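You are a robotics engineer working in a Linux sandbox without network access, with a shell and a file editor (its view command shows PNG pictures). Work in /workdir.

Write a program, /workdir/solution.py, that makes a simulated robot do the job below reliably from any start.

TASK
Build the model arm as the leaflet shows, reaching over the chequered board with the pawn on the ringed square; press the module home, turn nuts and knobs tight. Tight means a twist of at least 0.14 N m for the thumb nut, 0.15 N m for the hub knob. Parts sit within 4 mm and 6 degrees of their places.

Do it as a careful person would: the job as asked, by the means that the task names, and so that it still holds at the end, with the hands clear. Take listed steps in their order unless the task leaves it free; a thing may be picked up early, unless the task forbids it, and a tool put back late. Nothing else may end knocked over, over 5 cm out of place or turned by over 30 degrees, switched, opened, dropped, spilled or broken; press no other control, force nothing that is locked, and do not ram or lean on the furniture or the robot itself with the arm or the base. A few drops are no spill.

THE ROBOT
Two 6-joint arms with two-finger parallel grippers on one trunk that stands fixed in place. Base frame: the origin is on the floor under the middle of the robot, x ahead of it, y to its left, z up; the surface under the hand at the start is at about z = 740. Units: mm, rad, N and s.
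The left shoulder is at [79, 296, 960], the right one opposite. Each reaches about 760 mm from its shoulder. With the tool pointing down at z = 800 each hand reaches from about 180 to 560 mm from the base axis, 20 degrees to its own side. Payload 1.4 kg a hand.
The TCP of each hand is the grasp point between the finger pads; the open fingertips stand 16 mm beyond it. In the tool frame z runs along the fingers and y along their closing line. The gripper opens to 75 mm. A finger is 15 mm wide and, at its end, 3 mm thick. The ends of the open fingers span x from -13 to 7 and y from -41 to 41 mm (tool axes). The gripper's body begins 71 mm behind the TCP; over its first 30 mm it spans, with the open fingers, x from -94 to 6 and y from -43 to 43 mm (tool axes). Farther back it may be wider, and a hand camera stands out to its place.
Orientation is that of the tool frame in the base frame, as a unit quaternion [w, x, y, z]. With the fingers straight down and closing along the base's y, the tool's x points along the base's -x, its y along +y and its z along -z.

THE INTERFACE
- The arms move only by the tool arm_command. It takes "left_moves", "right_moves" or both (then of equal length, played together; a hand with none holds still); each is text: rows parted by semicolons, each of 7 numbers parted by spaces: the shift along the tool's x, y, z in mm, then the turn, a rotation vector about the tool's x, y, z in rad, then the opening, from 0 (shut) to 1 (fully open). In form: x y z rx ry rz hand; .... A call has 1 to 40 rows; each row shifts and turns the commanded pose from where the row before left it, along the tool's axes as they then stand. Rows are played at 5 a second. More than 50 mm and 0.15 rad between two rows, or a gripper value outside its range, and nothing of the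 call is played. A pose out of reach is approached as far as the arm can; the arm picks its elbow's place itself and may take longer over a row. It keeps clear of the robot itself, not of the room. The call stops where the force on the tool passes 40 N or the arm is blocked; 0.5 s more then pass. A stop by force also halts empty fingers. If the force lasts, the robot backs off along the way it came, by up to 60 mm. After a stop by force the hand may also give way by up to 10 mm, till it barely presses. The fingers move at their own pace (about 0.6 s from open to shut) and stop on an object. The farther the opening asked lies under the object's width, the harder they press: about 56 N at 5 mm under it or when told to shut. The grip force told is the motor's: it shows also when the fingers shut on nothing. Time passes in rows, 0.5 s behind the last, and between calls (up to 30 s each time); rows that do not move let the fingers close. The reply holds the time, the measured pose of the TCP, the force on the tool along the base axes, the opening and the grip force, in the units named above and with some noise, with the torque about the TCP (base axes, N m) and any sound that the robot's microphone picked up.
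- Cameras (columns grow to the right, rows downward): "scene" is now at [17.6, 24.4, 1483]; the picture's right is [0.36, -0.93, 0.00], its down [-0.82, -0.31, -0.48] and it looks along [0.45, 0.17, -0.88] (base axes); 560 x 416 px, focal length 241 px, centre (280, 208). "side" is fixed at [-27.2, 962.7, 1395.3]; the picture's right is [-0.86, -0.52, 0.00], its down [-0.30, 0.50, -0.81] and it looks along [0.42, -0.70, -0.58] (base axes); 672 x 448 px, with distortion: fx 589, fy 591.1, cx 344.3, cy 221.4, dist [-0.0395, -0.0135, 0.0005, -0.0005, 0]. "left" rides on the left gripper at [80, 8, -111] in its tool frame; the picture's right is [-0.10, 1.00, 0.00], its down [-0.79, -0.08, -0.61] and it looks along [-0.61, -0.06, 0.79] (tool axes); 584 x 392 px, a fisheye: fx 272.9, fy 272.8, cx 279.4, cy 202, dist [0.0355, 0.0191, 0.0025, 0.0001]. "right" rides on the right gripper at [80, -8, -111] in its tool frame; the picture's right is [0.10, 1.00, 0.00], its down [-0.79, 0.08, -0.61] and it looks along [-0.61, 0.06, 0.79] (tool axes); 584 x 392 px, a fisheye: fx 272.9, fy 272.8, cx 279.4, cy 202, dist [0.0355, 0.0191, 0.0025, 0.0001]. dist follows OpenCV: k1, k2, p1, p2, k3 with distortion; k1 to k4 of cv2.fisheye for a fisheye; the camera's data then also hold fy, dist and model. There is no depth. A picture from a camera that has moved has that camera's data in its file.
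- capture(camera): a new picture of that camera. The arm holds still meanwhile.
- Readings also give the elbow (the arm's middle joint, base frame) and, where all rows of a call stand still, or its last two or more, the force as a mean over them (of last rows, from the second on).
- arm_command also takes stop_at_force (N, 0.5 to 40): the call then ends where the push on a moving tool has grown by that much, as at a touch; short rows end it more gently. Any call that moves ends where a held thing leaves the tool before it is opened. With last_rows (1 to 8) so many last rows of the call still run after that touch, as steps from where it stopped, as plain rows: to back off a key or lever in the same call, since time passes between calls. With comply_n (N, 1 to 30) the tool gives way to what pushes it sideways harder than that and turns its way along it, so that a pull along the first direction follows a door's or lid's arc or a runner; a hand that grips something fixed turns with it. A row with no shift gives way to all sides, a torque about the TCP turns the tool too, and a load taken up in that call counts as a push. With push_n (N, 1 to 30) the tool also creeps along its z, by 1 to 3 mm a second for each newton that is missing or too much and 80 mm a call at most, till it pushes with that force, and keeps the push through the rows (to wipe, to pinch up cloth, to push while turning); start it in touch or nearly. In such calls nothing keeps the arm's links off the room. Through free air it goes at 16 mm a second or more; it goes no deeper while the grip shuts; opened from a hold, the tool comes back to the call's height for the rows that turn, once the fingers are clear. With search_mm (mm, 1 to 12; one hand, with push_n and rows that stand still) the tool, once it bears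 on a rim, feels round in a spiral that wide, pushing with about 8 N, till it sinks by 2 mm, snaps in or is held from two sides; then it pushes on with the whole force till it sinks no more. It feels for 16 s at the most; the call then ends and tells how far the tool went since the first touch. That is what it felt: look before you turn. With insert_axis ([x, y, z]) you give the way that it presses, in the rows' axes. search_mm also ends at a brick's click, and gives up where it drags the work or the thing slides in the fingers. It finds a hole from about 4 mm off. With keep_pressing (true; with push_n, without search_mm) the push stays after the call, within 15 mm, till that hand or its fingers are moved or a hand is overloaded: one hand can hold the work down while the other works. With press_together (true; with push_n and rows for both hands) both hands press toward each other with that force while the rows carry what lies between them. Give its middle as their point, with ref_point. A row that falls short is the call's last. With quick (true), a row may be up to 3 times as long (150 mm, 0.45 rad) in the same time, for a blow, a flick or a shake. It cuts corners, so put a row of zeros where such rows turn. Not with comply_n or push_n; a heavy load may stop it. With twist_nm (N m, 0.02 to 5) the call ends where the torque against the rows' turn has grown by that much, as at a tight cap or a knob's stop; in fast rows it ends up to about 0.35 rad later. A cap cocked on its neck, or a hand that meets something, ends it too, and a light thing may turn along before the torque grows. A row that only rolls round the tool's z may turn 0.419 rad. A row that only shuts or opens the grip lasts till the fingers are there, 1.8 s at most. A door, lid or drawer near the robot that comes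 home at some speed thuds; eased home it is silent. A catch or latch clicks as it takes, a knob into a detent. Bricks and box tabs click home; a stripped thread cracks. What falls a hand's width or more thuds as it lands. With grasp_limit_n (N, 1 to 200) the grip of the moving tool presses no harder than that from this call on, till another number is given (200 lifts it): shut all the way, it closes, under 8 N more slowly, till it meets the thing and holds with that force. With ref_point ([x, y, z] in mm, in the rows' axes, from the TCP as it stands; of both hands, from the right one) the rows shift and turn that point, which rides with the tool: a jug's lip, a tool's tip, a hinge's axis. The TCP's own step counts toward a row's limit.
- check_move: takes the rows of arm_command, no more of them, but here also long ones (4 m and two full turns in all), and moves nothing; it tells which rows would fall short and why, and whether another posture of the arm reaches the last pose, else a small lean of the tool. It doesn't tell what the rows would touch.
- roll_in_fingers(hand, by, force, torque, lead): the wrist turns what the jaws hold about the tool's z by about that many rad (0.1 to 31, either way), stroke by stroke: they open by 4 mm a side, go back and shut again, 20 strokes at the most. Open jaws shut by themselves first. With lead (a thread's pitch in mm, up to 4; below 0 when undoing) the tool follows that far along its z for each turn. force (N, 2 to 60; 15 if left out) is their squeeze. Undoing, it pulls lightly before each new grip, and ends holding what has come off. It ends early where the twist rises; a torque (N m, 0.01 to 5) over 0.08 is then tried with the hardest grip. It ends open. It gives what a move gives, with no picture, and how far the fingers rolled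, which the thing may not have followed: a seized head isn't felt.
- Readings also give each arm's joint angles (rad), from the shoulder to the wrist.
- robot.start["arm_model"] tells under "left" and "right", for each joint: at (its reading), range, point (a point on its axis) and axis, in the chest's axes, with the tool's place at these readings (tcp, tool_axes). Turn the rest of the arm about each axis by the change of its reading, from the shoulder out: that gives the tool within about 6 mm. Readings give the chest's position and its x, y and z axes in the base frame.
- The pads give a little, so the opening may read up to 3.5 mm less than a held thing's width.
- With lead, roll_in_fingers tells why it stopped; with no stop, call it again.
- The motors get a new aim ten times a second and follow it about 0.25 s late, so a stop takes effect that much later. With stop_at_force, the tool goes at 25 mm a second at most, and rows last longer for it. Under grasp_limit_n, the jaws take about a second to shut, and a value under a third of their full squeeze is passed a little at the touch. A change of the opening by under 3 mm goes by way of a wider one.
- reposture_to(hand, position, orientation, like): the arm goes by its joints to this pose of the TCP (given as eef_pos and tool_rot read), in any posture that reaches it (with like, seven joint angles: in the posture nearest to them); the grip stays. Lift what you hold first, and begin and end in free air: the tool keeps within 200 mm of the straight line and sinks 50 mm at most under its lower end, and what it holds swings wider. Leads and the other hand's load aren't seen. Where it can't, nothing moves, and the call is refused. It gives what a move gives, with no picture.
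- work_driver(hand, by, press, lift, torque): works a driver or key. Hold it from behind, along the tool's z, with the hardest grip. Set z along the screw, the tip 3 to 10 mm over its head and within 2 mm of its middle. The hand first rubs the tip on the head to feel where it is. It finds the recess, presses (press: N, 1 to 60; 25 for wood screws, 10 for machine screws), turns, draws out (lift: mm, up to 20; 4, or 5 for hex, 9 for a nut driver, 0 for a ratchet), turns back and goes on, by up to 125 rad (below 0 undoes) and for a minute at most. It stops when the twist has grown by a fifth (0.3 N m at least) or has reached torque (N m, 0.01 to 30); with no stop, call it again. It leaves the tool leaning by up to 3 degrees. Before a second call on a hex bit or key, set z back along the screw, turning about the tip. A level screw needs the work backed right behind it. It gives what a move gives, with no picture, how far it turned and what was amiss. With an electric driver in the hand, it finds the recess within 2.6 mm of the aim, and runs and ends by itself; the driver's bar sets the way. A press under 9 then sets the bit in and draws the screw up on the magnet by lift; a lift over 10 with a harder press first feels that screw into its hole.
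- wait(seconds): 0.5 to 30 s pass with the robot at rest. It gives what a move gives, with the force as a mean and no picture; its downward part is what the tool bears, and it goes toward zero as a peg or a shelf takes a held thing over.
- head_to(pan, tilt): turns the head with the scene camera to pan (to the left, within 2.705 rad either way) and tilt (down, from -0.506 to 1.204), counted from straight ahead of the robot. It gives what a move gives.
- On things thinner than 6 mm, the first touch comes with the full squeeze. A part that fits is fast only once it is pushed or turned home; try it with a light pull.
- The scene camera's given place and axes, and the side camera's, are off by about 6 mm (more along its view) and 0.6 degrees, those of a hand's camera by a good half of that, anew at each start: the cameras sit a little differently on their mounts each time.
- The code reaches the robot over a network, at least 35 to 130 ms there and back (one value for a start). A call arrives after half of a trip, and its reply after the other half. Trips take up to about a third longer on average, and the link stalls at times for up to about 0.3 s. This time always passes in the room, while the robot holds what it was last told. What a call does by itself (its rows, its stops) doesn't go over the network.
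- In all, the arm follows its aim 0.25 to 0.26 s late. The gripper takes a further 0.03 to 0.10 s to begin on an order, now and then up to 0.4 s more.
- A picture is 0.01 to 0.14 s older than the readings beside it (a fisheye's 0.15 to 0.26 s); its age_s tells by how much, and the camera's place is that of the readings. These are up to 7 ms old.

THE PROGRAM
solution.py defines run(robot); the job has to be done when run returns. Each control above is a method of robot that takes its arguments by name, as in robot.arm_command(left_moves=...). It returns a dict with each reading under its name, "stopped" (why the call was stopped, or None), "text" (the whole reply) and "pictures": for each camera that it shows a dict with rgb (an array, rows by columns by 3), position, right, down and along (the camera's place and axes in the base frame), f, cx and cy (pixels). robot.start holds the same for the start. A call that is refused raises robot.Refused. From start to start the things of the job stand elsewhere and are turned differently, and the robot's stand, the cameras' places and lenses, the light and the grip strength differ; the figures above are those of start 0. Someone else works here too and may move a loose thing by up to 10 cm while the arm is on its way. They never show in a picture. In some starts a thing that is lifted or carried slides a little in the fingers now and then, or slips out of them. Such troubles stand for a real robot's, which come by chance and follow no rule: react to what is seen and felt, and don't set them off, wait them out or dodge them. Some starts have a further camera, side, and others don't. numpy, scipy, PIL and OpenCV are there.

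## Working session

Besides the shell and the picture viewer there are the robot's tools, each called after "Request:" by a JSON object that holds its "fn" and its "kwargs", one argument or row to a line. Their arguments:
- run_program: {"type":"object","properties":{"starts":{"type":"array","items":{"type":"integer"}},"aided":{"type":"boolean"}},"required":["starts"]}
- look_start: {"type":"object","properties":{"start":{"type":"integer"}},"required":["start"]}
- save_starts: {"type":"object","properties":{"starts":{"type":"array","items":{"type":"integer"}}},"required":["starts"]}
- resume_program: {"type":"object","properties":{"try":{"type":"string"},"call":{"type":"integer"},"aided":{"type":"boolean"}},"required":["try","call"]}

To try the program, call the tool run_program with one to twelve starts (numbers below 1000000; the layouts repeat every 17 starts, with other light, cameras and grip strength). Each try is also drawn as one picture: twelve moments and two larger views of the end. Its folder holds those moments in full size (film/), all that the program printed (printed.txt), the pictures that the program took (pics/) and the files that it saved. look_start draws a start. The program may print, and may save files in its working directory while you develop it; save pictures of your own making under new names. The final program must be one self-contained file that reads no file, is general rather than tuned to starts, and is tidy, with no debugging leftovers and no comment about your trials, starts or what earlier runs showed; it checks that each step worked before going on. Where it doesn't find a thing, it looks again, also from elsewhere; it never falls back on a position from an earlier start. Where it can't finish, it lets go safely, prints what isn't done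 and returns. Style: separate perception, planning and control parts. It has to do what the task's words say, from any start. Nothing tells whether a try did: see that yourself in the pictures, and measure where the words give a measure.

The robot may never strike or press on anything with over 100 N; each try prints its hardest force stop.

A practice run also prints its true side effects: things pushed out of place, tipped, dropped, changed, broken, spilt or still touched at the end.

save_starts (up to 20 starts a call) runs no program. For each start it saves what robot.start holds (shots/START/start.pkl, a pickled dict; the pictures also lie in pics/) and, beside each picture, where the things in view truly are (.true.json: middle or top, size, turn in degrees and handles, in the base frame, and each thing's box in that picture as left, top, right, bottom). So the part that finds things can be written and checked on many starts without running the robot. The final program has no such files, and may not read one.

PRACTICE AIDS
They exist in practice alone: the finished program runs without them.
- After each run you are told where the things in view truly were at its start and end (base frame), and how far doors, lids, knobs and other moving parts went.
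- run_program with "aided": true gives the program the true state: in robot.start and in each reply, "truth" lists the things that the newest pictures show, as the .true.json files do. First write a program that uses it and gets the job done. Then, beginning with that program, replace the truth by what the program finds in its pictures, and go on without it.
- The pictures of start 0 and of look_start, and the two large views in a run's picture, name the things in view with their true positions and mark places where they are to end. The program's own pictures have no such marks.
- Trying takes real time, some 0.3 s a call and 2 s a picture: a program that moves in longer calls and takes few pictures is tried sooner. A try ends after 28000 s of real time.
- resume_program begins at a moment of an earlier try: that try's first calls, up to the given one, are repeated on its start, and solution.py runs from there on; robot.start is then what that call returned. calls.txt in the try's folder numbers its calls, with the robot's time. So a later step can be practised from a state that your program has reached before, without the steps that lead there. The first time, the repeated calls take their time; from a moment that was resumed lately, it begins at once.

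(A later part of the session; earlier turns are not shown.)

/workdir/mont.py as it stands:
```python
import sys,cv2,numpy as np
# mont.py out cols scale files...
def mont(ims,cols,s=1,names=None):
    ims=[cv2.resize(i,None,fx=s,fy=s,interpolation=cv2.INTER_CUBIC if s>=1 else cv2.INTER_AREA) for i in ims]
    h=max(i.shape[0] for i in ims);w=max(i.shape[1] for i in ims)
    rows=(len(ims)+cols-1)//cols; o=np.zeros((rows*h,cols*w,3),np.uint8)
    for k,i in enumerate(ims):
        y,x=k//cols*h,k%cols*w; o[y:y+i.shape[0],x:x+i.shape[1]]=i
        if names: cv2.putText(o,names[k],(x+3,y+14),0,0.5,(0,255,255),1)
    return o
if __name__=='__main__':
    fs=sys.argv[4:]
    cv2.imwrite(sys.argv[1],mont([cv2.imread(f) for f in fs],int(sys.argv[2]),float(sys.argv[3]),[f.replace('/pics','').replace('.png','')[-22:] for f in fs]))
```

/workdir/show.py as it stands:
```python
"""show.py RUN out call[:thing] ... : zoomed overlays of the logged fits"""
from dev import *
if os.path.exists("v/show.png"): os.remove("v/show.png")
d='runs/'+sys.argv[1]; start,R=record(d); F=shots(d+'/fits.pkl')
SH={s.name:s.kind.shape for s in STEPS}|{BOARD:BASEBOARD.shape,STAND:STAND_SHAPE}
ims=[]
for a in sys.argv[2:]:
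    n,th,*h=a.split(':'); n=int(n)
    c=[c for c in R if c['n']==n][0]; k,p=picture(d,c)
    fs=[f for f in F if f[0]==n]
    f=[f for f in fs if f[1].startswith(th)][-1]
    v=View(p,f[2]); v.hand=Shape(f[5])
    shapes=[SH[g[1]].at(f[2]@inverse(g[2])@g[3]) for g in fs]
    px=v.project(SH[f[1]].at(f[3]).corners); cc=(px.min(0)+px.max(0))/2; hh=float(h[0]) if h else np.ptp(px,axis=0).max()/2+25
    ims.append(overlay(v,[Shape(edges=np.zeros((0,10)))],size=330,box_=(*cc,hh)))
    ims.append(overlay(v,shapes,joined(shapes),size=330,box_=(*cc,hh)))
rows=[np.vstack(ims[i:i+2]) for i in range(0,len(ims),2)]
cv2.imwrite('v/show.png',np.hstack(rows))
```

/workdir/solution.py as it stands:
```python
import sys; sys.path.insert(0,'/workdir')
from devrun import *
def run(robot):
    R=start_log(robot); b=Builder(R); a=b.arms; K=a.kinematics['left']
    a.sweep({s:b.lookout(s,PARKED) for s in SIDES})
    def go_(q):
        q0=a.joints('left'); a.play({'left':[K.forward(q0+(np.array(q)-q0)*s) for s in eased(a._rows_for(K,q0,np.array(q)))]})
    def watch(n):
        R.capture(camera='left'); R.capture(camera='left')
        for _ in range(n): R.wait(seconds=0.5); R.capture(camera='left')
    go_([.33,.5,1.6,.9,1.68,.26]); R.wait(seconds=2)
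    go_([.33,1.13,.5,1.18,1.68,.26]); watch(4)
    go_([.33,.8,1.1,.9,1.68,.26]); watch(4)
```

```bash
cd /workdir; cat lg.py; cat dev.py; cat devrun.py; cat build.py
```

```text
import sys,re
run,a=sys.argv[1],sys.argv[2]; pat=sys.argv[3] if len(sys.argv)>3 else '.'
L=open('runs/%s/log.txt'%run.replace(':','_start')).read().split('\n')
if '-' in a: lo,hi=map(int,a.split('-'))
else:
    S={int(l.split()[4]):int(l.split()[0]) for l in L if ' STATE ' in l}; lo=S[int(a)]; hi=S.get(int(a)+1,10**6)
for l in L:
    w=l.split()
    if w and w[0].isdigit() and lo<=int(w[0])<=hi and re.search(pat,l): print(re.sub(r' +',' ',' '.join(w[:1]+w[2:])).replace('-0.0','0').replace('.0 ',' ').replace('.0]',']').replace('0.','.').replace('1.','1.')[:170] if 0 else re.sub(r'(?<![\d])0\.(?=\d)','.',re.sub(r'\.0(?=[ \],]|$)','',' '.join(w[:1]+w[2:])))[:170])
import glob,pickle,os,sys,time,json
os.environ.setdefault('OPENBLAS_NUM_THREADS','1')
for _f in sorted(glob.glob('/workdir/src/*.py')): exec(compile(open(_f).read(),_f,'exec'))
from mont import mont
np.set_printoptions(suppress=True,precision=2,linewidth=170)
def shots(f):
    o=[];h=open(f,'rb')
    while True:
        try:o.append(pickle.load(h))
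        except Exception: return o
def overlay(view,shapes,others=None,size=500,pad=12,gamma=0.7,box_=None):
    others=others or Shape()
    px=[view.visible_edges(s,others)[1] for s in shapes]; a=np.concatenate(px)
    if len(a)==0: a=np.array([[0,0],[583,391.]])
    c=(a.min(0)+a.max(0))/2; h=(a.max(0)-a.min(0)).max()/2+pad
    if box_ is not None: c,h=np.array(box_[:2],float),box_[2]
    s=size/(2*h); M=np.array([[s,0,size/2-s*c[0]],[0,s,size/2-s*c[1]]])
    im=cv2.warpAffine(view.image,M,(size,size),flags=cv2.INTER_CUBIC)
    im=np.ascontiguousarray((255*(im.clip(0,255)/255)**gamma).astype(np.uint8)[...,::-1])
    for p,col in zip(px,[(0,255,0),(255,0,255),(255,255,0),(0,0,255)]*9):
        for u in p@M[:,:2].T+M[:,2]: cv2.circle(im,tuple(np.rint(u*16).astype(int)),12,col,-1,cv2.LINE_AA,4)
    return im
def sv(step): return np.r_[step[:3],step[3:]/DEG].round(2)
def record(d):
    R=shots(d+'/rec.pkl'); fs=sorted((int(os.path.basename(f).split('_')[0]),f) for f in glob.glob(d+'/pics/*.png'))
    caps=[c for c in R if c['name']=='capture']
    for c,(i,f) in zip(caps,fs[len(fs)-len(caps):]): c['file']=f
    return pickle.load(open(d+'/start.pkl','rb')),R
def picture(d,c):
    (k,p),=c['reply']['pictures'].items(); return k,dict(p,rgb=cv2.imread(c['file'])[...,::-1])

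_LOG={}
def log(*a):
    a=[str(x).replace('np.float64','') if isinstance(x,list) else x for x in a]
    if 'f' in _LOG:
        R=_LOG['R']; print('%d t%.0f'%(R.n,R.last['t']),*[np.round(x,2) if isinstance(x,float) else ('['+' '.join('%.1f'%y for y in x)+']') if isinstance(x,np.ndarray) and x.ndim==1 else x for x in a],file=_LOG['f'],flush=True)
def note_fit(view,thing,fit):
    if 'g' in _LOG: pickle.dump((_LOG['R'].n,thing,view.pose,fit.pose,fit.support,view.hand.solids),_LOG['g']); _LOG['g'].flush()
def start_log(robot):
    from rec import Rec
    R=Rec(robot); _LOG.update(R=R,f=open('log.txt','w'),g=open('fits.pkl','wb'),h=open('errs.pkl','wb')); R.log=log; return R

OPT={}
TRUE_NAME={BOARD:'chequered baseboard','pawn':'model pawn','battery':'battery pack','shoulder horn':'servo horn','elbow horn':'servo horn','first counterweight':'counterweight','second counterweight':'counterweight'}
def truth_of(b,thing):
    T=[t for t in b.robot.truth if t['name']==TRUE_NAME.get(thing,thing)]
    m=transform(b.belief.pose(thing),b.world.shapes[thing].middle)
    return min(T,key=lambda t:norm(m-t['centre'])) if T else None
def check(b,thing,show=True):
    """Logs belief minus truth, both relative to the baseboard."""
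    if 'f' not in _LOG or not getattr(b.robot,'truth',None) or thing not in b.world.shapes: return
    t,tb=truth_of(b,thing),truth_of(b,BOARD)
    if not t or not tb: return
    if thing==BOARD: return log('   truth board',tb['centre'],tb['yaw'],tb['tilt'])
    B=b.belief.pose(BOARD); TB=level_pose(*tb['centre'][:2],740,tb['yaw']*DEG)
    P=TB@inverse(B)@b.belief.pose(thing); m=transform(P,b.world.shapes[thing].middle); k=[s for s in STEPS if s.name==thing][0].kind
    e=np.r_[m-t['centre'],wrap(yaw_of(P)/DEG-t['yaw'],360/k.turns)*(k.turns!=ROUND)]
    ray=unit(transform(b.belief.pose(thing),b.world.shapes[thing].middle)-b.belief.pose(CAMERAS[b.side])[:3,3])
    pickle.dump((b.robot.n,thing,b.held==thing,e,ray,t,tb),_LOG['h']); _LOG['h'].flush()
    if show: log('   truth',thing,'err',e,'in board',transform(inverse(TB),t['centre']),'yaw',wrap(t['yaw']-tb['yaw'],360),'tilt',t['tilt'],'board',tb['centre'][:2],tb['yaw'])
def save_state(b,i):
    r=b.robot; b.robot=b.arms.robot=None
    pickle.dump((i,b.__dict__),open('state_%d.pkl'%r.n,'wb')); b.robot=b.arms.robot=r; log('STATE',r.n,i)
def load_state(f,R):
    i,d=pickle.load(open(f,'rb')); b=Builder.__new__(Builder); b.__dict__.update(d); b.robot=b.arms.robot=R
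    SH={s.name:s.kind.shape for s in STEPS}|{BOARD:BASEBOARD.shape,STAND:STAND_SHAPE}
    b.world.shapes={k:SH[k] for k in b.world.shapes}; return i,b
from dev import *
import traceback
class Late(BaseException): pass
def go(b,R,first=0,last=99,cap=2100):
    out=[]
    R.cap=cap; R.Late=Late
    for i,step in list(enumerate(STEPS))[first:last]:
        save_state(b,i); t0=R.last['t']
        try: b.take_step(step); out.append('%d:%.0f'%(i,R.last['t']-t0))
        except Late: out.append('%d LATE'%i); break
        except Setback as e:
            out.append('%d FAIL %s'%(i,e)); log('FAIL',step.name,e); save_state(b,i+100); break
        except Exception:
            log(traceback.format_exc()); out.append('%d CRASH'%i); break
    else:
        save_state(b,min(last,len(STEPS)))
    print(' '.join(out)); R.cap=1e9
    try: b.park()
    except Exception as e: log('park',e)
def number(): return int(os.getcwd().split('start')[-1])
import glob,re
parts=[]
for f in sorted(glob.glob('/workdir/src/*.py')):
    parts.append(''.join(l for l in open(f) if '#DEV' not in l).strip('\n')+'\n')
s='\n\n'.join(parts); open('/workdir/solution.py','w').write(s); compile(s,'s','exec'); print(len(s.split('\n')),'lines; longest',max(map(len,s.split('\n'))))
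```

```bash
cd /workdir; python lg.py 021:14 9 | head -230
```

```text
509 see baseboard .75/.75 n280 s1 [.3 .6 .3 0 0 0]
509 see clamp bar .60/.70 n72 s2 [.1 .1 .1 -.1 .1 -.3] [-1.4 -.6 .9 1.4 -1.5 -2.8]
509 see shoulder servo .55/.56 n149 s2 [.1 .4 -.4 .3 .4 .3]
509 see shoulder horn .68/.68 n175 s1 [-.9 -.6 .9 -.6 -.4 -.2]
509 misfit True [.4 .1 .6]
509 truth shoulder horn err [0 -0 .4 1.2] in board [-90 47 71] yaw 179 tilt 0 board [537, 181] -90
509 STATE 509 9
509 == upper arm [('left', (1.4), (-58, 0, 'any', 8, 15, 1.2, 0, .0), -12)]
511 see baseboard .81/.81 n854 s3 [-1.4 -.5 -.3 .1 -0 -.2]
511 see upper arm .79/.79 n219 s2 [1.2 -.9 .8 .1 0 -.2]
512 descend [-.7 -0 8.7 -.2 -0 0] .41
513 descend [-.4 -.2 3.1 -.3 .1 0] .31
514 descend [1.2 .6 .3 .1 0 .1] .67
515 shut 6.8 8
518 see baseboard .63/.63 n341 s1 [.2 -.2 -.3 0 -0 .1]
518 see clamp bar .56/.66 n41 s0 [-.1 0 -0 -.1 -0 -0] [-1 .6 -.1 -1.1 -.4 -1.5]
518 see shoulder servo .43/.57 n142 s2 [.2 -.2 -.6 -.1 -.3 -.4] [3.4 3.2 .1 -2.4 -1.4 -3.2]
518 UPSET shoulder servo
518 see shoulder horn .49/.71 n165 s5 [-1 -.5 1.1 .4 -.2 -.1] [-1.4 -3.7 1.2 2.9 .4 1.8]
518 UPSET shoulder horn
518 see upper arm .72/.75 n135 s2 [-.3 .4 .8 .3 -.2 -.7]
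518 truth upper arm err [-.2 .1 .3 -.5] in board [-56 21 127] yaw 0 tilt 1 board [537, 181] -90
520 line [-1.2 -1 5.7 .2 -0 -.2]
521 line [-1.1 1.2 4.9 .2 -.1 -0]
522 line [-.3 .5 1.8 -0 .1 0]
523 feel r0 [2.2 1.1 18.8 -.1 -.4 -.1] 1.65 0 [0 0 0]
524 feel r1.5 [2 .6 19.1 -.2 -.5 0] 1.24 .8 [-1 -.2 -0]
525 feel r2.5 [.2 .1 18.5 -.2 -.3 .3] -.73 .8 [-2.2 .1 -0]
526 feel r3.5 [.5 1.1 18.5 -.2 -.2 .4] 2.22 1.57 [-2.4 -.4 -0]
527 feel r4.5 [.3 -.1 18.6 -.3 -1.3 .7] 1.04 1.16 [-2.2 .2 -0]
528 feel r5.5 [.9 -.1 18.5 -.2 .1 1.1] 1.24 1.23 [-3.6 -0 -.1]
529 feel r6.5 [-.7 -0 19.2 -.7 -1.3 .9] 1.56 1.21 [-2.6 -.1 -.1]
530 feel r7.5 [-2.3 -1.1 18.4 -.3 -.5 1.4] .53 1.07 [-3.7 1.5 -.1]
534 see baseboard .75/.75 n319 s1 [-.1 -.1 .6 -.1 -0 -0]
534 see clamp bar .69/.75 n43 s1 [.1 .2 -.1 -.2 -.1 -0] [0 .4 -0 -1.3 -.4 -.8]
534 see shoulder servo .49/.50 n172 s2 [.3 .6 .1 .7 .3 .1]
534 see shoulder horn .65/.66 n145 s1 [.1 -.2 -.4 -.1 .7 -.4]
534 see upper arm .72/.73 n136 s0 [.1 .2 .3 .2 -.1 -.1]
534 truth upper arm err [.2 -.5 1 .1] in board [-62 20 122] yaw -3 tilt 2 board [537, 181] -90
536 line [-.2 -.3 9 0 .1 -.1]
537 line [-.1 0 4.9 0 0 -.1]
538 line [.4 .1 3.5 0 0 -.1]
539 feel r0 [.5 1.4 19.2 -0 -.4 0] 3.59 0 [0 0 0]
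540 feel r1.5 [.5 1.2 18.5 -0 -.6 -.1] 1.85 .8 [-.3 -.3 0]
541 feel r2.5 [.7 .4 18.1 -0 -.6 .2] .57 .8 [-.9 -.2 0]
542 feel r3.5 [2.2 .8 19.2 -0 -.4 .3] 2.77 1.05 [-1.2 -.9 0]
543 feel r4.5 [.3 .8 18.5 -.2 -1.3 .7] 2.53 .8 [-1.7 -.1 -0]
544 feel r5.5 [1.5 -.4 18.9 -0 -.2 1.1] .01 .8 [-3 -.7 -0]
545 feel r6.5 [.2 1.5 19.1 -.6 -1.7 .8] 2.42 1.28 [-2.3 -.6 -0]
546 feel r7.5 [-2.6 -1.5 18.6 .1 -.7 1.3] .78 .8 [-3.6 .4 -0]
550 see baseboard .75/.76 n354 s2 [.5 .6 .3 0 -0 .1]
550 see clamp bar .67/.74 n44 s0 [0 .1 -0 -.1 -0 -0] [-.1 .4 0 -1.4 -.4 -1.1]
550 see shoulder servo .47/.45 n176 s4 [.1 .8 .2 -.4 .3 -.6]
550 see shoulder horn .66/.67 n152 s1 [.1 .2 .3 -.1 .7 -.5]
550 see upper arm .72/.73 n137 s3 [.1 .1 .6 -.1 -1.3 -.1]
550 truth upper arm err [.5 -.2 .9 .4] in board [-61 18 124] yaw -4 tilt 3 board [537, 181] -90
552 line [.2 -.2 8.3 -0 -.4 -.1]
553 line [.3 .5 4.7 -0 .1 -.1]
554 line [-.3 .3 3.2 -0 .2 -.1]
555 feel r0 [1.9 .3 19.3 -.1 -.4 .2] .48 0 [0 0 0]
556 feel r0 [1.9 .7 18.7 -.1 -.6 .1] 3.58 .8 [-.8 .1 -0]
557 feel r1.5 [.6 .9 18.7 -.1 -.5 -.1] .12 .8 [-1.7 .1 -0]
558 feel r2.5 [-.6 .8 18.3 -.1 -.5 .4] -.03 1.23 [-2.2 .3 -0]
559 feel r3.5 [.9 1.5 18.8 -.1 -.1 .5] 2.34 1.72 [-2 -.4 -0]
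560 feel r4.5 [-.3 1.1 18.8 -0 -.8 1.1] .85 1.27 [-1.9 .1 -0]
561 feel r5.5 [1.6 .2 19.1 .1 .2 1.7] .76 1.41 [-3 -.6 -0]
562 feel r6.5 [-.6 1.2 19.2 -.2 -1.4 1.1] 2.49 1.58 [-2.3 -.8 -0]
563 feel r7.5 [-2.8 -1.5 18.9 .1 -.2 1.8] -.18 1.07 [-3.3 .4 -0]
567 see baseboard .75/.74 n351 s3 [.1 -1 .6 -.1 -.1 -0]
567 see clamp bar .67/.73 n44 s0 [-0 0 0 -.1 -0 -0] [-.1 .2 -0 -1.2 -.4 -1]
567 see shoulder servo .48/.50 n169 s5 [.2 .6 .1 -.8 .5 -.7]
567 see shoulder horn .66/.66 n150 s1 [-0 -0 -.5 .3 .5 -0]
567 see upper arm .74/.73 n137 s0 [0 .1 .3 .1 -.1 -.1]
567 truth upper arm err [1 -.1 .6 .5] in board [-62 19 123] yaw -4 tilt 4 board [537, 181] -90
569 line [-.5 1.4 6.9 0 -0 0]
570 line [.1 .6 6.3 0 -0 0]
571 line [-.4 .6 2.1 0 .1 0]
572 feel r0 [.8 .7 19.4 -0 -.1 .1] 2.66 0 [0 0 0]
573 feel r1.5 [.5 .9 19.5 -0 -.2 .1] 1.87 .8 [-.4 0 -0]
574 feel r2.5 [-.8 .7 19.5 .1 .1 .2] 1.06 .8 [-.9 .3 -0]
575 feel r3.5 [2.5 .2 19.5 .1 .1 .4] .96 .86 [-.5 -.5 0]
576 feel r4.5 [-.7 -0 18.9 -.2 -.6 .7] 1.27 .95 [-1.1 .6 -0]
577 feel r5.5 [2.3 .9 19.7 -.1 .1 1] -.28 .92 [-2 .4 -0]
578 feel r6.5 [-1.6 .9 19.2 -.2 -.6 1.1] 1.68 1.51 [-1.5 -.1 -0]
579 feel r7.5 [-1.7 -1.3 19.2 .1 -0 1.4] .6 1.32 [-2.1 1.2 -0]
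581 SETBACK upper arm the part does not go in
585 line [1.3 -.4 6.4 -0 -.2 -.1]
586 line [-.9 -.6 4 -0 -.2 .1]
587 line [-1.2 -.6 3.5 -.1 -.1 -0]
588 line [-1.1 -.2 3.3 -.1 .1 .1]
589 line [-.9 -0 2.6 -.1 .4 .1]
590 feel r0 [-.1 .3 2.5 .1 .1 .2] 4.43 0 [0 0 0]
591 feel r0 [-.3 .4 2.3 .1 .1 .1] 4.38 .8 [0 -.1 0]
594 == upper arm [('left', (1.5), (-58, 0, 'any', 8, 15, 1.2, 0, .0), -12)]
596 see baseboard .88/.89 n111 s1 [-.9 -.2 -.1 0 0 -.1]
596 see upper arm .72/.72 n225 s2 [-.6 -1.7 .9 -.1 0 -.7]
597 descend [1 .8 10.1 .1 -.1 .2] -.18
598 descend [.4 .4 4.9 .1 -.3 .1] .71
599 descend [-1.1 .4 -.3 -0 .1 -.1] .3
600 shut 6.8 8
603 see baseboard .77/.77 n334 s2 [.5 -.5 .4 -0 -.1 .1]
603 see clamp bar .69/.75 n42 s0 [.1 .1 .1 -.1 -0 -0] [.1 .2 .1 -1.5 -.3 -.9]
603 see shoulder servo .51/.53 n151 s4 [.5 -0 .4 .7 .4 0]
603 see shoulder horn .63/.64 n142 s4 [-.5 .9 .9 -.2 -.1 -0]
603 see upper arm .71/.72 n133 s2 [-.2 .1 .7 .1 -.2 -.5]
603 truth upper arm err [-.2 -0 1.2 -0] in board [-62 21 129] yaw -4 tilt 2 board [537, 181] -90
605 line [-1 .1 6.3 .1 .3 -.3]
606 line [0 -.1 5.3 0 .1 -.1]
607 line [1.4 .1 .9 .1 -.3 .3]
608 line [-0 -.7 .4 -0 -.2 .2]
609 feel r0 [.7 .9 18.9 .1 -.2 .3] 2.08 0 [0 0 0]
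610 feel r1.5 [.3 1.4 19.6 0 -.4 -.4] .42 .8 [-.3 -.2 0]
611 feel r2.5 [-1.1 .3 18.9 0 .1 .3] -.85 1.11 [-.6 -.2 0]
612 feel r3.5 [.7 1.9 19 .3 .5 .4] 1.91 1.93 [-.2 -.8 0]
613 feel r4.5 [-.1 .5 18.4 0 -.6 .9] 1.01 1.65 [.1 -.5 0]
614 feel r5.5 [1.6 .3 18.6 .3 .7 1.1] .53 1.72 [-1.1 -1 0]
615 feel r6.5 [.8 .8 19 -.2 -.8 .9] 2 1.99 [-.2 -1.3 0]
616 feel r7.5 [-2.8 -1.4 19.2 .5 .4 1.2] .68 1.67 [-1.7 -.1 0]
620 see baseboard .73/.73 n363 s5 [.3 1.4 .2 0 -.1 .1]
620 see clamp bar .68/.74 n43 s0 [-0 .1 -.1 -.1 -0 -0] [-.3 .4 -.1 -.9 -.3 -.8]
620 see shoulder servo .44/.48 n159 s1 [.2 .5 .5 .3 .2 -.1] [-.4 -2.2 .4 1.5 -4.5 4]
620 see shoulder horn .60/.61 n143 s1 [.1 1.1 1.1 -.1 0 -.1]
620 see upper arm .72/.73 n134 s0 [-0 .1 .3 .1 -.3 -.1]
620 truth upper arm err [-.1 .5 1.6 .4] in board [-60 21 123] yaw -4 tilt 2 board [537, 181] -90
622 line [1.4 1.8 8.3 -.3 -.1 .2]
623 line [-.7 2 .4 -.1 .3 -.1]
624 feel r0 [.3 1.9 19.2 -.2 -0 -.1] 1.97 0 [0 0 0]
625 feel r1.5 [-.2 1.2 19.4 -.2 .1 0] 1.56 .8 [-.1 -.5 0]
626 feel r2.5 [-1.3 -1.9 19.4 -.2 -.1 -.3] .53 .8 [-.3 -.5 0]
627 feel r3.5 [1.8 .7 19.3 -.1 .2 -.1] 1.46 1.07 [.3 -.1 -0]
628 feel r4.5 [0 -.1 18.9 -.2 -.5 .9] 1.89 .96 [.1 .7 -0]
629 feel r5.5 [2.3 .6 18.9 -.1 .2 1.3] .2 .8 [-1.1 .4 -0]
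630 feel r6.5 [-.9 .9 19.6 -.2 -1 .8] 1.21 1.2 [-.5 .1 -0]
631 feel r7.5 [-.7 -1.3 19.7 -0 -0 1.3] .99 1.2 [-1.3 1.3 -0]
635 see baseboard .78/.78 n332 s1 [.2 -.6 .5 -.1 -0 0]
635 see clamp bar .70/.75 n43 s0 [-.1 0 -.1 -.1 -0 -0] [-.2 .2 0 -.9 -.2 -.6]
635 see shoulder servo .45/.45 n160 s2 [.4 .5 .2 -.1 .2 -.1]
635 see shoulder horn .65/.66 n146 s0 [.2 .4 .6 -.1 -.2 .3]
635 see upper arm .73/.73 n133 s0 [.1 .1 .4 .1 -.2 -.1]
635 truth upper arm err [.8 -.3 1.2 .4] in board [-62 20 124] yaw -4 tilt 2 board [537, 181] -90
637 line [.7 -.4 7.4 .1 -.3 -.1]
638 line [.4 .9 5.4 .1 -0 -.1]
639 line [-1.1 1.2 1 0 .4 -.2]
640 line [.6 .3 1.3 -0 -.1 .1]
641 feel r0 [1.5 .6 19.3 -.1 -.4 .1] 2.46 0 [0 0 0]
642 feel r1.5 [.7 .7 19.7 -.1 -.3 0] 1.42 .8 [-.6 -0 0]
643 feel r2.5 [-.7 .7 18.7 -.1 -.3 .2] -.03 .8 [-1.1 .3 0]
644 feel r3.5 [1.3 1 19.8 -0 .2 .5] 1.89 1.29 [-.8 -.5 0]
645 feel r4.5 [-.1 -.1 19.1 -.4 -1.1 .8] .74 1.02 [-.8 .2 0]
646 feel r5.5 [2.6 .1 19.6 -.2 .2 1.2] -.39 1.2 [-1.9 -0 0]
647 feel r6.5 [-.4 1.1 18.9 -.4 -1.1 .7] 1.91 1.84 [-1.4 -.2 -0]
648 feel r7.5 [-.7 -1.6 18.9 -.1 -.5 1.2] .76 1.55 [-2.4 1 0]
652 see baseboard .77/.76 n346 s1 [.1 .7 .2 0 -0 -0]
652 see clamp bar .69/.75 n43 s0 [-.1 .1 -.1 -.1 -0 -0] [-.2 .3 -.1 -1 -.3 -.9]
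652 see shoulder servo .41/.45 n151 s2 [.6 0 .2 .3 .2 -.4] [.3 2.2 1.1 -.6 .4 -1]
652 see shoulder horn .65/.65 n145 s1 [.1 .2 -0 0 .3 -.4]
652 see upper arm .73/.74 n132 s0 [-0 .1 .1 .2 -.5 -.1]
652 truth upper arm err [.9 .7 1 .5] in board [-60 20 126] yaw -4 tilt 3 board [537, 181] -90
654 line [.6 .6 8.1 -.1 -.2 -.1]
655 line [0 .4 3.9 -.1 .1 -.1]
656 feel r0 [.8 1.1 19.2 -.1 -.1 -.1] 1.95 0 [0 0 0]
657 feel r1.5 [1 1.7 19.4 .1 -.6 -.3] 1.3 .8 [-.3 -.2 0]
658 feel r2.5 [.7 .8 18.8 .1 -.3 .3] .35 .8 [-.9 -.3 0]
659 feel r3.5 [1.1 1 19.3 .1 -.2 .3] 2.39 1.14 [-1.1 -1 0]
660 feel r4.5 [-.4 -.2 19.3 .1 -.9 .7] 1.64 .8 [-1 -.4 0]
661 feel r5.5 [2.7 0 18.8 .2 .1 1.1] -.36 .8 [-1.9 -.5 0]
662 feel r6.5 [-.3 1.3 18.7 -.1 -1.3 1.1] .72 1.42 [-1.5 -.6 0]
663 feel r7.5 [-1.4 -1 18.8 .7 -.3 1.4] 1.01 1.62 [-2.5 .5 0]
665 SETBACK upper arm the part does not go in
669 line [-.4 -.2 6.2 -.1 .4 -.1]
670 line [1.4 .5 4.2 0 -.2 .1]
671 line [.5 -.2 3.4 0 -.1 .1]
672 feel r0 [1.1 1.1 3.1 .1 -.4 .2] 3.92 0 [0 0 0]
673 feel r0 [1.2 .7 3.1 .1 -.3 .2] 5.83 .8 [-.4 -.4 0]
674 feel r0 [1 .1 3.1 .1 -.3 .1] 5.23 .8 [-.9 -.7 0]
675 feel r0 [.9 .2 3.1 .1 -.3 .1] 5.51 .8 [-1.3 -.8 0]
676 feel r0 [.6 .2 3 .1 -.3 .1] 4.5 .8 [-1.7 -.9 0]
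677 feel r0 [.7 .3 2.9 .2 -.3 .1] 5.31 .8 [-1.9 -.9 0]
680 == upper arm [('left', (1.5), (-58, 0, 'any', 8, 15, 1.2, 0, .0), -12)]
682 see baseboard .87/.88 n111 s1 [-.9 -.5 .1 -0 -0 -.1]
682 see upper arm .77/.77 n222 s2 [-.5 -1.7 .7 -.1 0 -.9]
683 descend [1.3 .3 10 .1 -.2 .5] 2.32
684 descend [-.3 -.1 3.7 -.1 0 -.1] 1.13
685 descend [.4 0 .3 -.1 -.1 -.1] 1.34
686 shut 6.6 8
689 see baseboard .79/.79 n332 s1 [-.2 .1 -.4 .1 -0 .1]
689 see clamp bar .70/.74 n42 s0 [0 .1 0 -.1 -0 -0] [-.1 .4 -.1 -1.1 -.2 -1.2]
689 see shoulder servo .46/.52 n151 s2 [.4 -.1 .2 .2 .1 -.6] [-1.9 -1.7 .6 2.4 -2.5 1.4]
689 see shoulder horn .71/.73 n143 s1 [0 -.1 -.2 -.1 .1 .9]
689 see upper arm .74/.74 n134 s1 [-.3 -.2 .4 .3 -.3 -.5]
689 truth upper arm err [-.4 -.5 .1 -.9] in board [-63 22 132] yaw -3 tilt 2 board [537, 181] -90
691 line [-.4 .3 7.2 .2 0 -.4]
692 line [-.7 -.6 2.2 0 .3 .2]
693 line [.4 .3 3.3 -0 .1 .2]
694 feel r0 [1.5 .7 18.9 -0 -.4 .1] 2.53 0 [0 0 0]
695 feel r1.5 [1.4 .7 18.8 -.1 -.5 -.1] -.79 .8 [-.6 -0 0]
696 feel r2.5 [.8 .1 18.4 -.2 -.6 .1] 1.07 1.6 [-1.3 .3 0]
697 feel r3.5 [.4 .4 18.1 -.1 -0 .1] 1.15 1.65 [-1.6 -.2 0]
698 feel r4.5 [-.6 -.1 18.4 -.5 -.9 .9] 2.33 1.67 [-1.2 .7 0]
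699 feel r5.5 [.9 1.1 18.3 -.1 .1 1] .59 1.22 [-2.1 .5 -0]
700 feel r6.5 [1.6 1.1 18.8 -.2 -1.4 .9] 1.57 1.46 [-.9 -0 -0]
701 feel r7.5 [-2.5 -.2 18.1 .4 -.4 1.7] .24 1.31 [-2.7 1.1 0]
705 see baseboard .74/.74 n337 s1 [.2 .1 .6 -0 0 .1]
705 see clamp bar .69/.73 n43 s0 [0 .1 -0 -.1 -0 -0] [0 .3 -.1 -.8 -.3 -.8]
705 see shoulder servo .48/.48 n151 s3 [.8 .2 .3 .2 -0 -.8]
705 see shoulder horn .67/.66 n143 s0 [.2 .2 .1 -.1 .1 -.2]
705 see upper arm .73/.74 n135 s1 [.1 .2 .6 .3 -.3 -.1]
705 truth upper arm err [0 -.1 -0 .2] in board [-62 22 125] yaw -3 tilt 3 board [537, 181] -90
707 line [1.2 -1.5 9.6 -.2 -0 -.2]
708 line [-1.4 .6 .8 -.1 .4 -0]
709 feel r0 [-.6 .7 18.6 -.1 .4 -0] 3.47 0 [0 0 0]
710 feel r1.5 [1.6 1.6 18.9 -.1 .1 -.1] 1.38 .8 [.3 -0 -0]
711 feel r2.5 [.6 .5 19.2 0 -.1 .3] -.3 .8 [-.5 -.1 0]
712 feel r3.5 [1.8 1.9 18.6 .1 .2 .3] 1.75 1.4 [-.7 -.7 0]
713 feel r4.5 [-.3 1 18.4 .1 -.5 .8] -.12 1.18 [-.8 -.4 0]
714 feel r5.5 [1.6 -.3 17.9 .3 .4 1.1] .06 1.71 [-1.8 -1 0]
715 feel r6.5 [.7 1.9 18.7 -.1 -.8 .9] 2.69 2.17 [-.9 -1 0]
716 feel r7.5 [-1.2 -.7 18.3 .5 -.2 1.5] .43 1.57 [-2.3 -.1 .1]
720 see baseboard .77/.76 n333 s0 [-0 -.2 .1 0 0 -.1]
720 see clamp bar .72/.73 n44 s0 [.2 .1 .2 -.1 -0 -0]
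720 see shoulder servo .42/.44 n151 s3 [.7 -0 0 -0 -.3 -1.2]
720 see shoulder horn .69/.71 n143 s1 [-0 .4 .6 0 0 -.8]
720 see upper arm .73/.73 n135 s0 [0 .1 .3 0 -.4 -.1]
720 truth upper arm err [-0 .1 .8 .3] in board [-62 22 125] yaw -3 tilt 3 board [537, 181] -90
722 line [-.6 1.2 6 -.1 0 -.1]
723 line [1 .6 6.5 -.1 -.2 -.2]
724 line [-.1 -0 .2 0 .1 .1]
725 feel r0 [2 .8 18.9 -0 -.1 .1] .24 0 [0 0 0]
726 feel r0 [2.7 1.3 18.4 -.1 -.6 .1] 1.75 .8 [-.7 -0 0]
727 feel r1.5 [.2 1.1 18.9 -.1 -.2 .1] .86 .8 [-1.7 -.3 0]
```

```bash
cd /workdir; python lg.py 021:14 727-790 'see|truth|SETB|misfit|feel r0|STATE' | head -60; python lg.py 021:14 4 'truth|misfit'; python show.py 021_start14 "518:shoulder servo" "518:shoulder horn" "652:shoulder servo" "652:shoulder horn"; cat src/e_belief.py
```

```text
732 feel r0 [-1 -1.8 1.4 -.3 .2 .3] -.98 0 [-2.3 -.9 0]
733 feel r0 [-.1 -2.5 .7 -.3 .3 .4] .84 0 [-1.7 -1.4 .1]
737 see baseboard .70/.70 n339 s3 [.8 .7 -.2 .1 -0 .1]
737 see clamp bar .61/.74 n43 s1 [.1 -.1 .1 .1 -0 -.1] [2.8 0 -.1 2.3 .2 -.9]
737 see shoulder servo .00/.00 n0 s0 [0 0 0 0 0 0]
737 see shoulder horn .48/.45 n33 s1 [-.4 .3 .4 -0 -.2 -.2]
737 see upper arm .71/.74 n218 s31 [-1.5 -3.8 1.1 3.9 -.4 .4]
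737 misfit True [2.7 2.9 5.4]
737 truth upper arm err [.6 .6 2.4 -.5] in board [-55 45 95] yaw -3 tilt 2 board [537, 181] -90
737 STATE 737 10
739 see baseboard .62/.63 n20 s1 [-1 -.3 .2 -0 0 -.1]
739 see shoulder knob .69/.69 n100 s0 [1.5 -1.2 .4 .1 -0 -0]
746 see baseboard .62/.62 n207 s4 [.5 1.4 -.3 -0 0 0]
746 see upper arm .75/.75 n198 s16 [-.9 -1.1 -2.5 -1.1 .7 .4]
746 see shoulder servo .57/.53 n26 s22 [.9 -.5 -.7 1.4 1 .5]
746 see shoulder knob .63/.64 n70 s2 [-.6 -1.4 .9 .6 -.6 .1]
750 feel r0 [-.7 .1 6.6 .1 0 -.1] 2.3 0 [0 0 0]
761 see baseboard .64/.64 n216 s6 [-.5 -.9 -1 -.1 .1 -.1]
761 see upper arm .78/.79 n203 s8 [-.2 -.6 -.3 .6 .2 1.1]
761 see shoulder servo .45/.47 n57 s8 [.5 -.3 -.4 .5 .3 .1]
761 see shoulder knob .66/.69 n69 s2 [-.1 -.4 .5 -1.3 .7 .1]
765 feel r0 [-.1 -.7 7.8 -.1 -0 .2] 2.56 0 [0 0 0]
775 see baseboard .66/.67 n241 s3 [.7 -.1 -.1 -0 .1 -.1]
775 see upper arm .74/.74 n223 s5 [-0 .1 .5 .7 .1 .4]
775 see shoulder servo .44/.48 n9 s2 [.6 -.2 -.1 -.1 -.1 -.5] [-.1 -1.2 -.5 .3 -1.1 3.5]
783 truth shoulder servo err [2.4 1.2 -.5 -1.7] in board [-100 47 56] yaw 0 tilt 0 board [537, 181] -90
789 truth shoulder servo err [2.4 1.2 -.5 -1.7] in board [-100 47 56] yaw 0 tilt 0 board [537, 181] -90
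194 misfit True [.2 .2 .4]
203 truth shoulder servo err [.4 .2 .7 .3] in board [-101 50 112] yaw 0 tilt 0 board [537, 180] -90
213 misfit True [.4 .5 0]
213 truth shoulder servo err [.4 -0 .4 .1] in board [-100 47 56] yaw 0 tilt 0 board [537, 180] -90
# =============================================================================
# Perception: where the hands and the parts are believed to be
# =============================================================================

SIDES = ("left", "right")

# How far an arm's true pose may be from its reading, as standard deviations.
JOINT_OFFSET = np.array([0.5, 0.7, 0.7, 3.0, 2.2, 2.4]) * DEG
JOINT_SAG = np.array([0.01, 0.1, 0.2, 0.8, 0.8, 0.5]) * DEG
JOINT_PLAY = np.array([0.08, 0.03, 0.03, 0.04, 0.06, 0.06]) * DEG
BASE_ERROR = np.r_[14, 7, 8, np.array([0.4, 1.0, 0.5]) * DEG]
LOCAL_ERROR = np.r_[0.6, 0.6, 0.6, np.full(3, 0.11) * DEG]
FLEX_ERROR = np.array([0.04, 0.03])
LENGTH_ERROR = 4.0
ARM_ERRORS = np.r_[JOINT_OFFSET, JOINT_SAG, JOINT_PLAY, BASE_ERROR, FLEX_ERROR, LENGTH_ERROR,
                   LOCAL_ERROR]
USUAL_FLEX = 0.12  # mm that the links yield, unseen by the motors, to 1 N from below
PLAY_TRAVEL = 0.004
MID_REACH_ERROR = 2.0  # in the middle of its reach an arm reads the tool's place this well


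@dataclass
class Posture:
    """An arm as its motors tell it; `play` is the way (-1 to 1) that each joint went last."""
    pose: np.ndarray
    joints: np.ndarray
    play: np.ndarray
    force: np.ndarray


class Belief:
    """A Kalman filter over the errors of the arms' readings and the poses of things.

    A thing's pose is kept in the base frame or, if it rides on a hand as a
    camera or a held part does, in that hand's tool frame.
    """

    def __init__(self, kinematics):
        self.kinematics = kinematics
        self.postures, self.poses, self.carriers = {}, {}, {}
        self.errors = {side: np.zeros(len(ARM_ERRORS)) for side in SIDES}
        self.rows = {side: np.arange(len(ARM_ERRORS)) + i * len(ARM_ERRORS)
                     for i, side in enumerate(SIDES)}
        self.covariance = np.diag(np.tile(ARM_ERRORS, 2) ** 2)
        self._tools = {}
        for side, arm in kinematics.items():
            middle = arm.pose_at(0, 370, 930, 0)
            rates = np.zeros((3, len(self.covariance)))
            rates[:, self.rows[side]] = self._true_tool(side, Posture(middle, arm.joints(middle), 0, 0 * UP))[1][:3]
            shared = rates @ self.covariance
            self.covariance -= shared.T @ np.linalg.solve(shared @ rates.T + np.eye(3) * MID_REACH_ERROR ** 2, shared)

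    def _true_tool(self, side, posture):
        """The tool's true pose at a posture, and its step per unit of each of the arm's errors."""
        arm = self.kinematics[side]
        offset, sag, play, others = np.split(self.errors[side], [6, 12, 18])
        _, load, nominal = arm.jacobian_and_load(posture.joints)
        jacobian, _, bent = arm.jacobian_and_load(posture.joints + offset + sag * load
                                                  + play * posture.play)
        tool = bent @ inverse(nominal) @ posture.pose
        shifts = np.c_[posture.force * (1, 1, 0), posture.force * UP, tool[:3, 2]]
        rest = np.c_[step_carrier(tool[:3, 3] - arm.base), np.eye(6, 3) @ shifts, np.eye(6)]
        return (stepped(raised(tool, USUAL_FLEX * posture.force[2]), rest @ others),
                np.c_[jacobian, jacobian * load, jacobian * posture.play, rest])

    def _posture_after(self, side, pose, joints, force):
        last = self.postures.get(side, Posture(pose, joints, np.zeros(6), force))
        play = (last.play + (joints - last.joints) / PLAY_TRAVEL).clip(-1, 1)
        return Posture(pose, joints, play, force)

    def arm_moved(self, side, pose, joints, force=np.zeros(3)):
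        posture = self._posture_after(side, pose, joints, force)
        step = step_between(self.postures.get(side, posture).pose, pose)
        travel = norm(step[:3]) + 150 * norm(step[3:])
        kept = np.exp(-travel / 200 - 0.03 * min(travel, 1))
        local = self.rows[side][-6:]
        self.errors[side][-6:] *= kept
        self.covariance[local] *= kept
        self.covariance[:, local] *= kept
        self.covariance[local, local] += (1 - kept ** 2) * LOCAL_ERROR ** 2
        self.postures[side] = posture
        self._tools[side] = self._true_tool(side, posture)

    def tool(self, side, posture=None):
        return (self._true_tool(side, posture) if posture else self._tools[side])[0]

    def reading_for(self, side, tool):
        """The pose that the arm will read when its tool truly has this pose."""
        reading = stepped(tool, step_between(self.tool(side), self.postures[side].pose))
        for _ in range(2):
            joints = self.kinematics[side].joints(reading)
            if not np.isnan(joints).any():
                posture = self._posture_after(side, reading, joints, np.zeros(3))
                reading = stepped(reading, step_between(self.tool(side, posture), tool))
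        return reading

    def reach(self, side):
        """The arm's kinematics, corrected by the larger of its errors."""
        arm = self.kinematics[side]
        offset, sag, _, base, _, length, _ = np.split(self.errors[side], [6, 12, 18, 24, 26, 27])
        return Reach(arm, offset + sag * arm.jacobian_and_load(self.postures[side].joints)[1],
                     shifted(turned(np.eye(4), base[3:], arm.base), base[:3]), level_pose(z=length[0]))

    def pose(self, thing):
        side = self.carriers.get(thing)
        return self.tool(side) @ self.poses[thing] if side else self.poses[thing]

    def _rates(self, thing, point):
        """The step of a thing or a hand, referred to a point, per unit of each state."""
        rates = np.zeros((6, len(self.covariance)))
        if thing in SIDES:
            lever = point - self.tool(thing)[:3, 3]
            rates[:, self.rows[thing]] = step_carrier(lever) @ self._tools[thing][1]
        elif thing is not None:
            side = self.carriers.get(thing)
            axes = self.tool(side)[:3, :3] if side else np.eye(3)
            rates = self._rates(side, point)
            rates[:, self.rows[thing]] = (step_carrier(point - self.pose(thing)[:3, 3])
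                                          @ np.kron(np.eye(2), axes))
        return rates

    def put(self, thing, pose, doubt, moves_with=None, carrier=None):
        """Sets a thing's pose in the base frame; it shares the error of `moves_with`."""
        if thing not in self.rows:
            self.rows[thing] = len(self.covariance) + np.arange(6)
            self.covariance = np.pad(self.covariance, (0, 6))
        frame = self.tool(carrier) if carrier else np.eye(4)
        to_frame = np.kron(np.eye(2), frame[:3, :3].T)
        rates = to_frame @ (self._rates(moves_with, pose[:3, 3]) - self._rates(carrier, pose[:3, 3]))
        rows = self.rows[thing]
        self.covariance[rows] = rates @ self.covariance
        self.covariance[:, rows] = self.covariance @ rates.T
        self.covariance[np.ix_(rows, rows)] += to_frame @ doubt @ to_frame.T
        self.poses[thing], self.carriers[thing] = inverse(frame) @ pose, carrier

    def loosen(self, things, doubt, pivot=None):
        """The things may have moved, as one, by a step with this covariance about a point."""
        pivot = self.pose(things[0])[:3, 3] if pivot is None else pivot
        effect = np.zeros((len(self.covariance), 6))
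        for thing in things:
            side = self.carriers.get(thing)
            axes = self.tool(side)[:3, :3] if side else np.eye(3)
            effect[self.rows[thing]] = (np.kron(np.eye(2), axes.T)
                                        @ step_carrier(self.pose(thing)[:3, 3] - pivot))
        self.covariance += effect @ doubt @ effect.T

    def doubt(self, thing, observer):
        """Covariance of the thing's pose relative to a camera, a hand or another thing."""
        point = self.pose(thing)[:3, 3]
        rates = self._rates(thing, point) - self._rates(observer, point)
        return rates @ self.covariance @ rates.T

    def learn(self, thing, observer, doubt_before, pose, doubt_after):
        """Takes in a better estimate of the thing's pose as the observer finds it."""
        point = self.pose(thing)[:3, 3]
        rates = self._rates(thing, point) - self._rates(observer, point)
        gain = np.linalg.solve(doubt_before, rates @ self.covariance).T
        change = gain @ step_between(self.pose(thing), pose)
        self.covariance -= gain @ (doubt_before - doubt_after) @ gain.T
        self.covariance = (self.covariance + self.covariance.T) / 2
        for key, rows in self.rows.items():
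            if key in SIDES:
                self.errors[key] += change[rows]
                self._tools[key] = self._true_tool(key, self.postures[key])
            else:
                self.poses[key] = stepped(self.poses[key], change[rows])

    def measure(self, thing, observer, pose, noise):
        """Takes in a measurement of the thing's pose relative to the observer."""
        before = self.doubt(thing, observer) + spread(0.01, 0.01)
        gain = before @ np.linalg.inv(before + noise)
        found = stepped(self.pose(thing), gain @ step_between(self.pose(thing), pose))
        self.learn(thing, observer, before, found, before - gain @ before)
```

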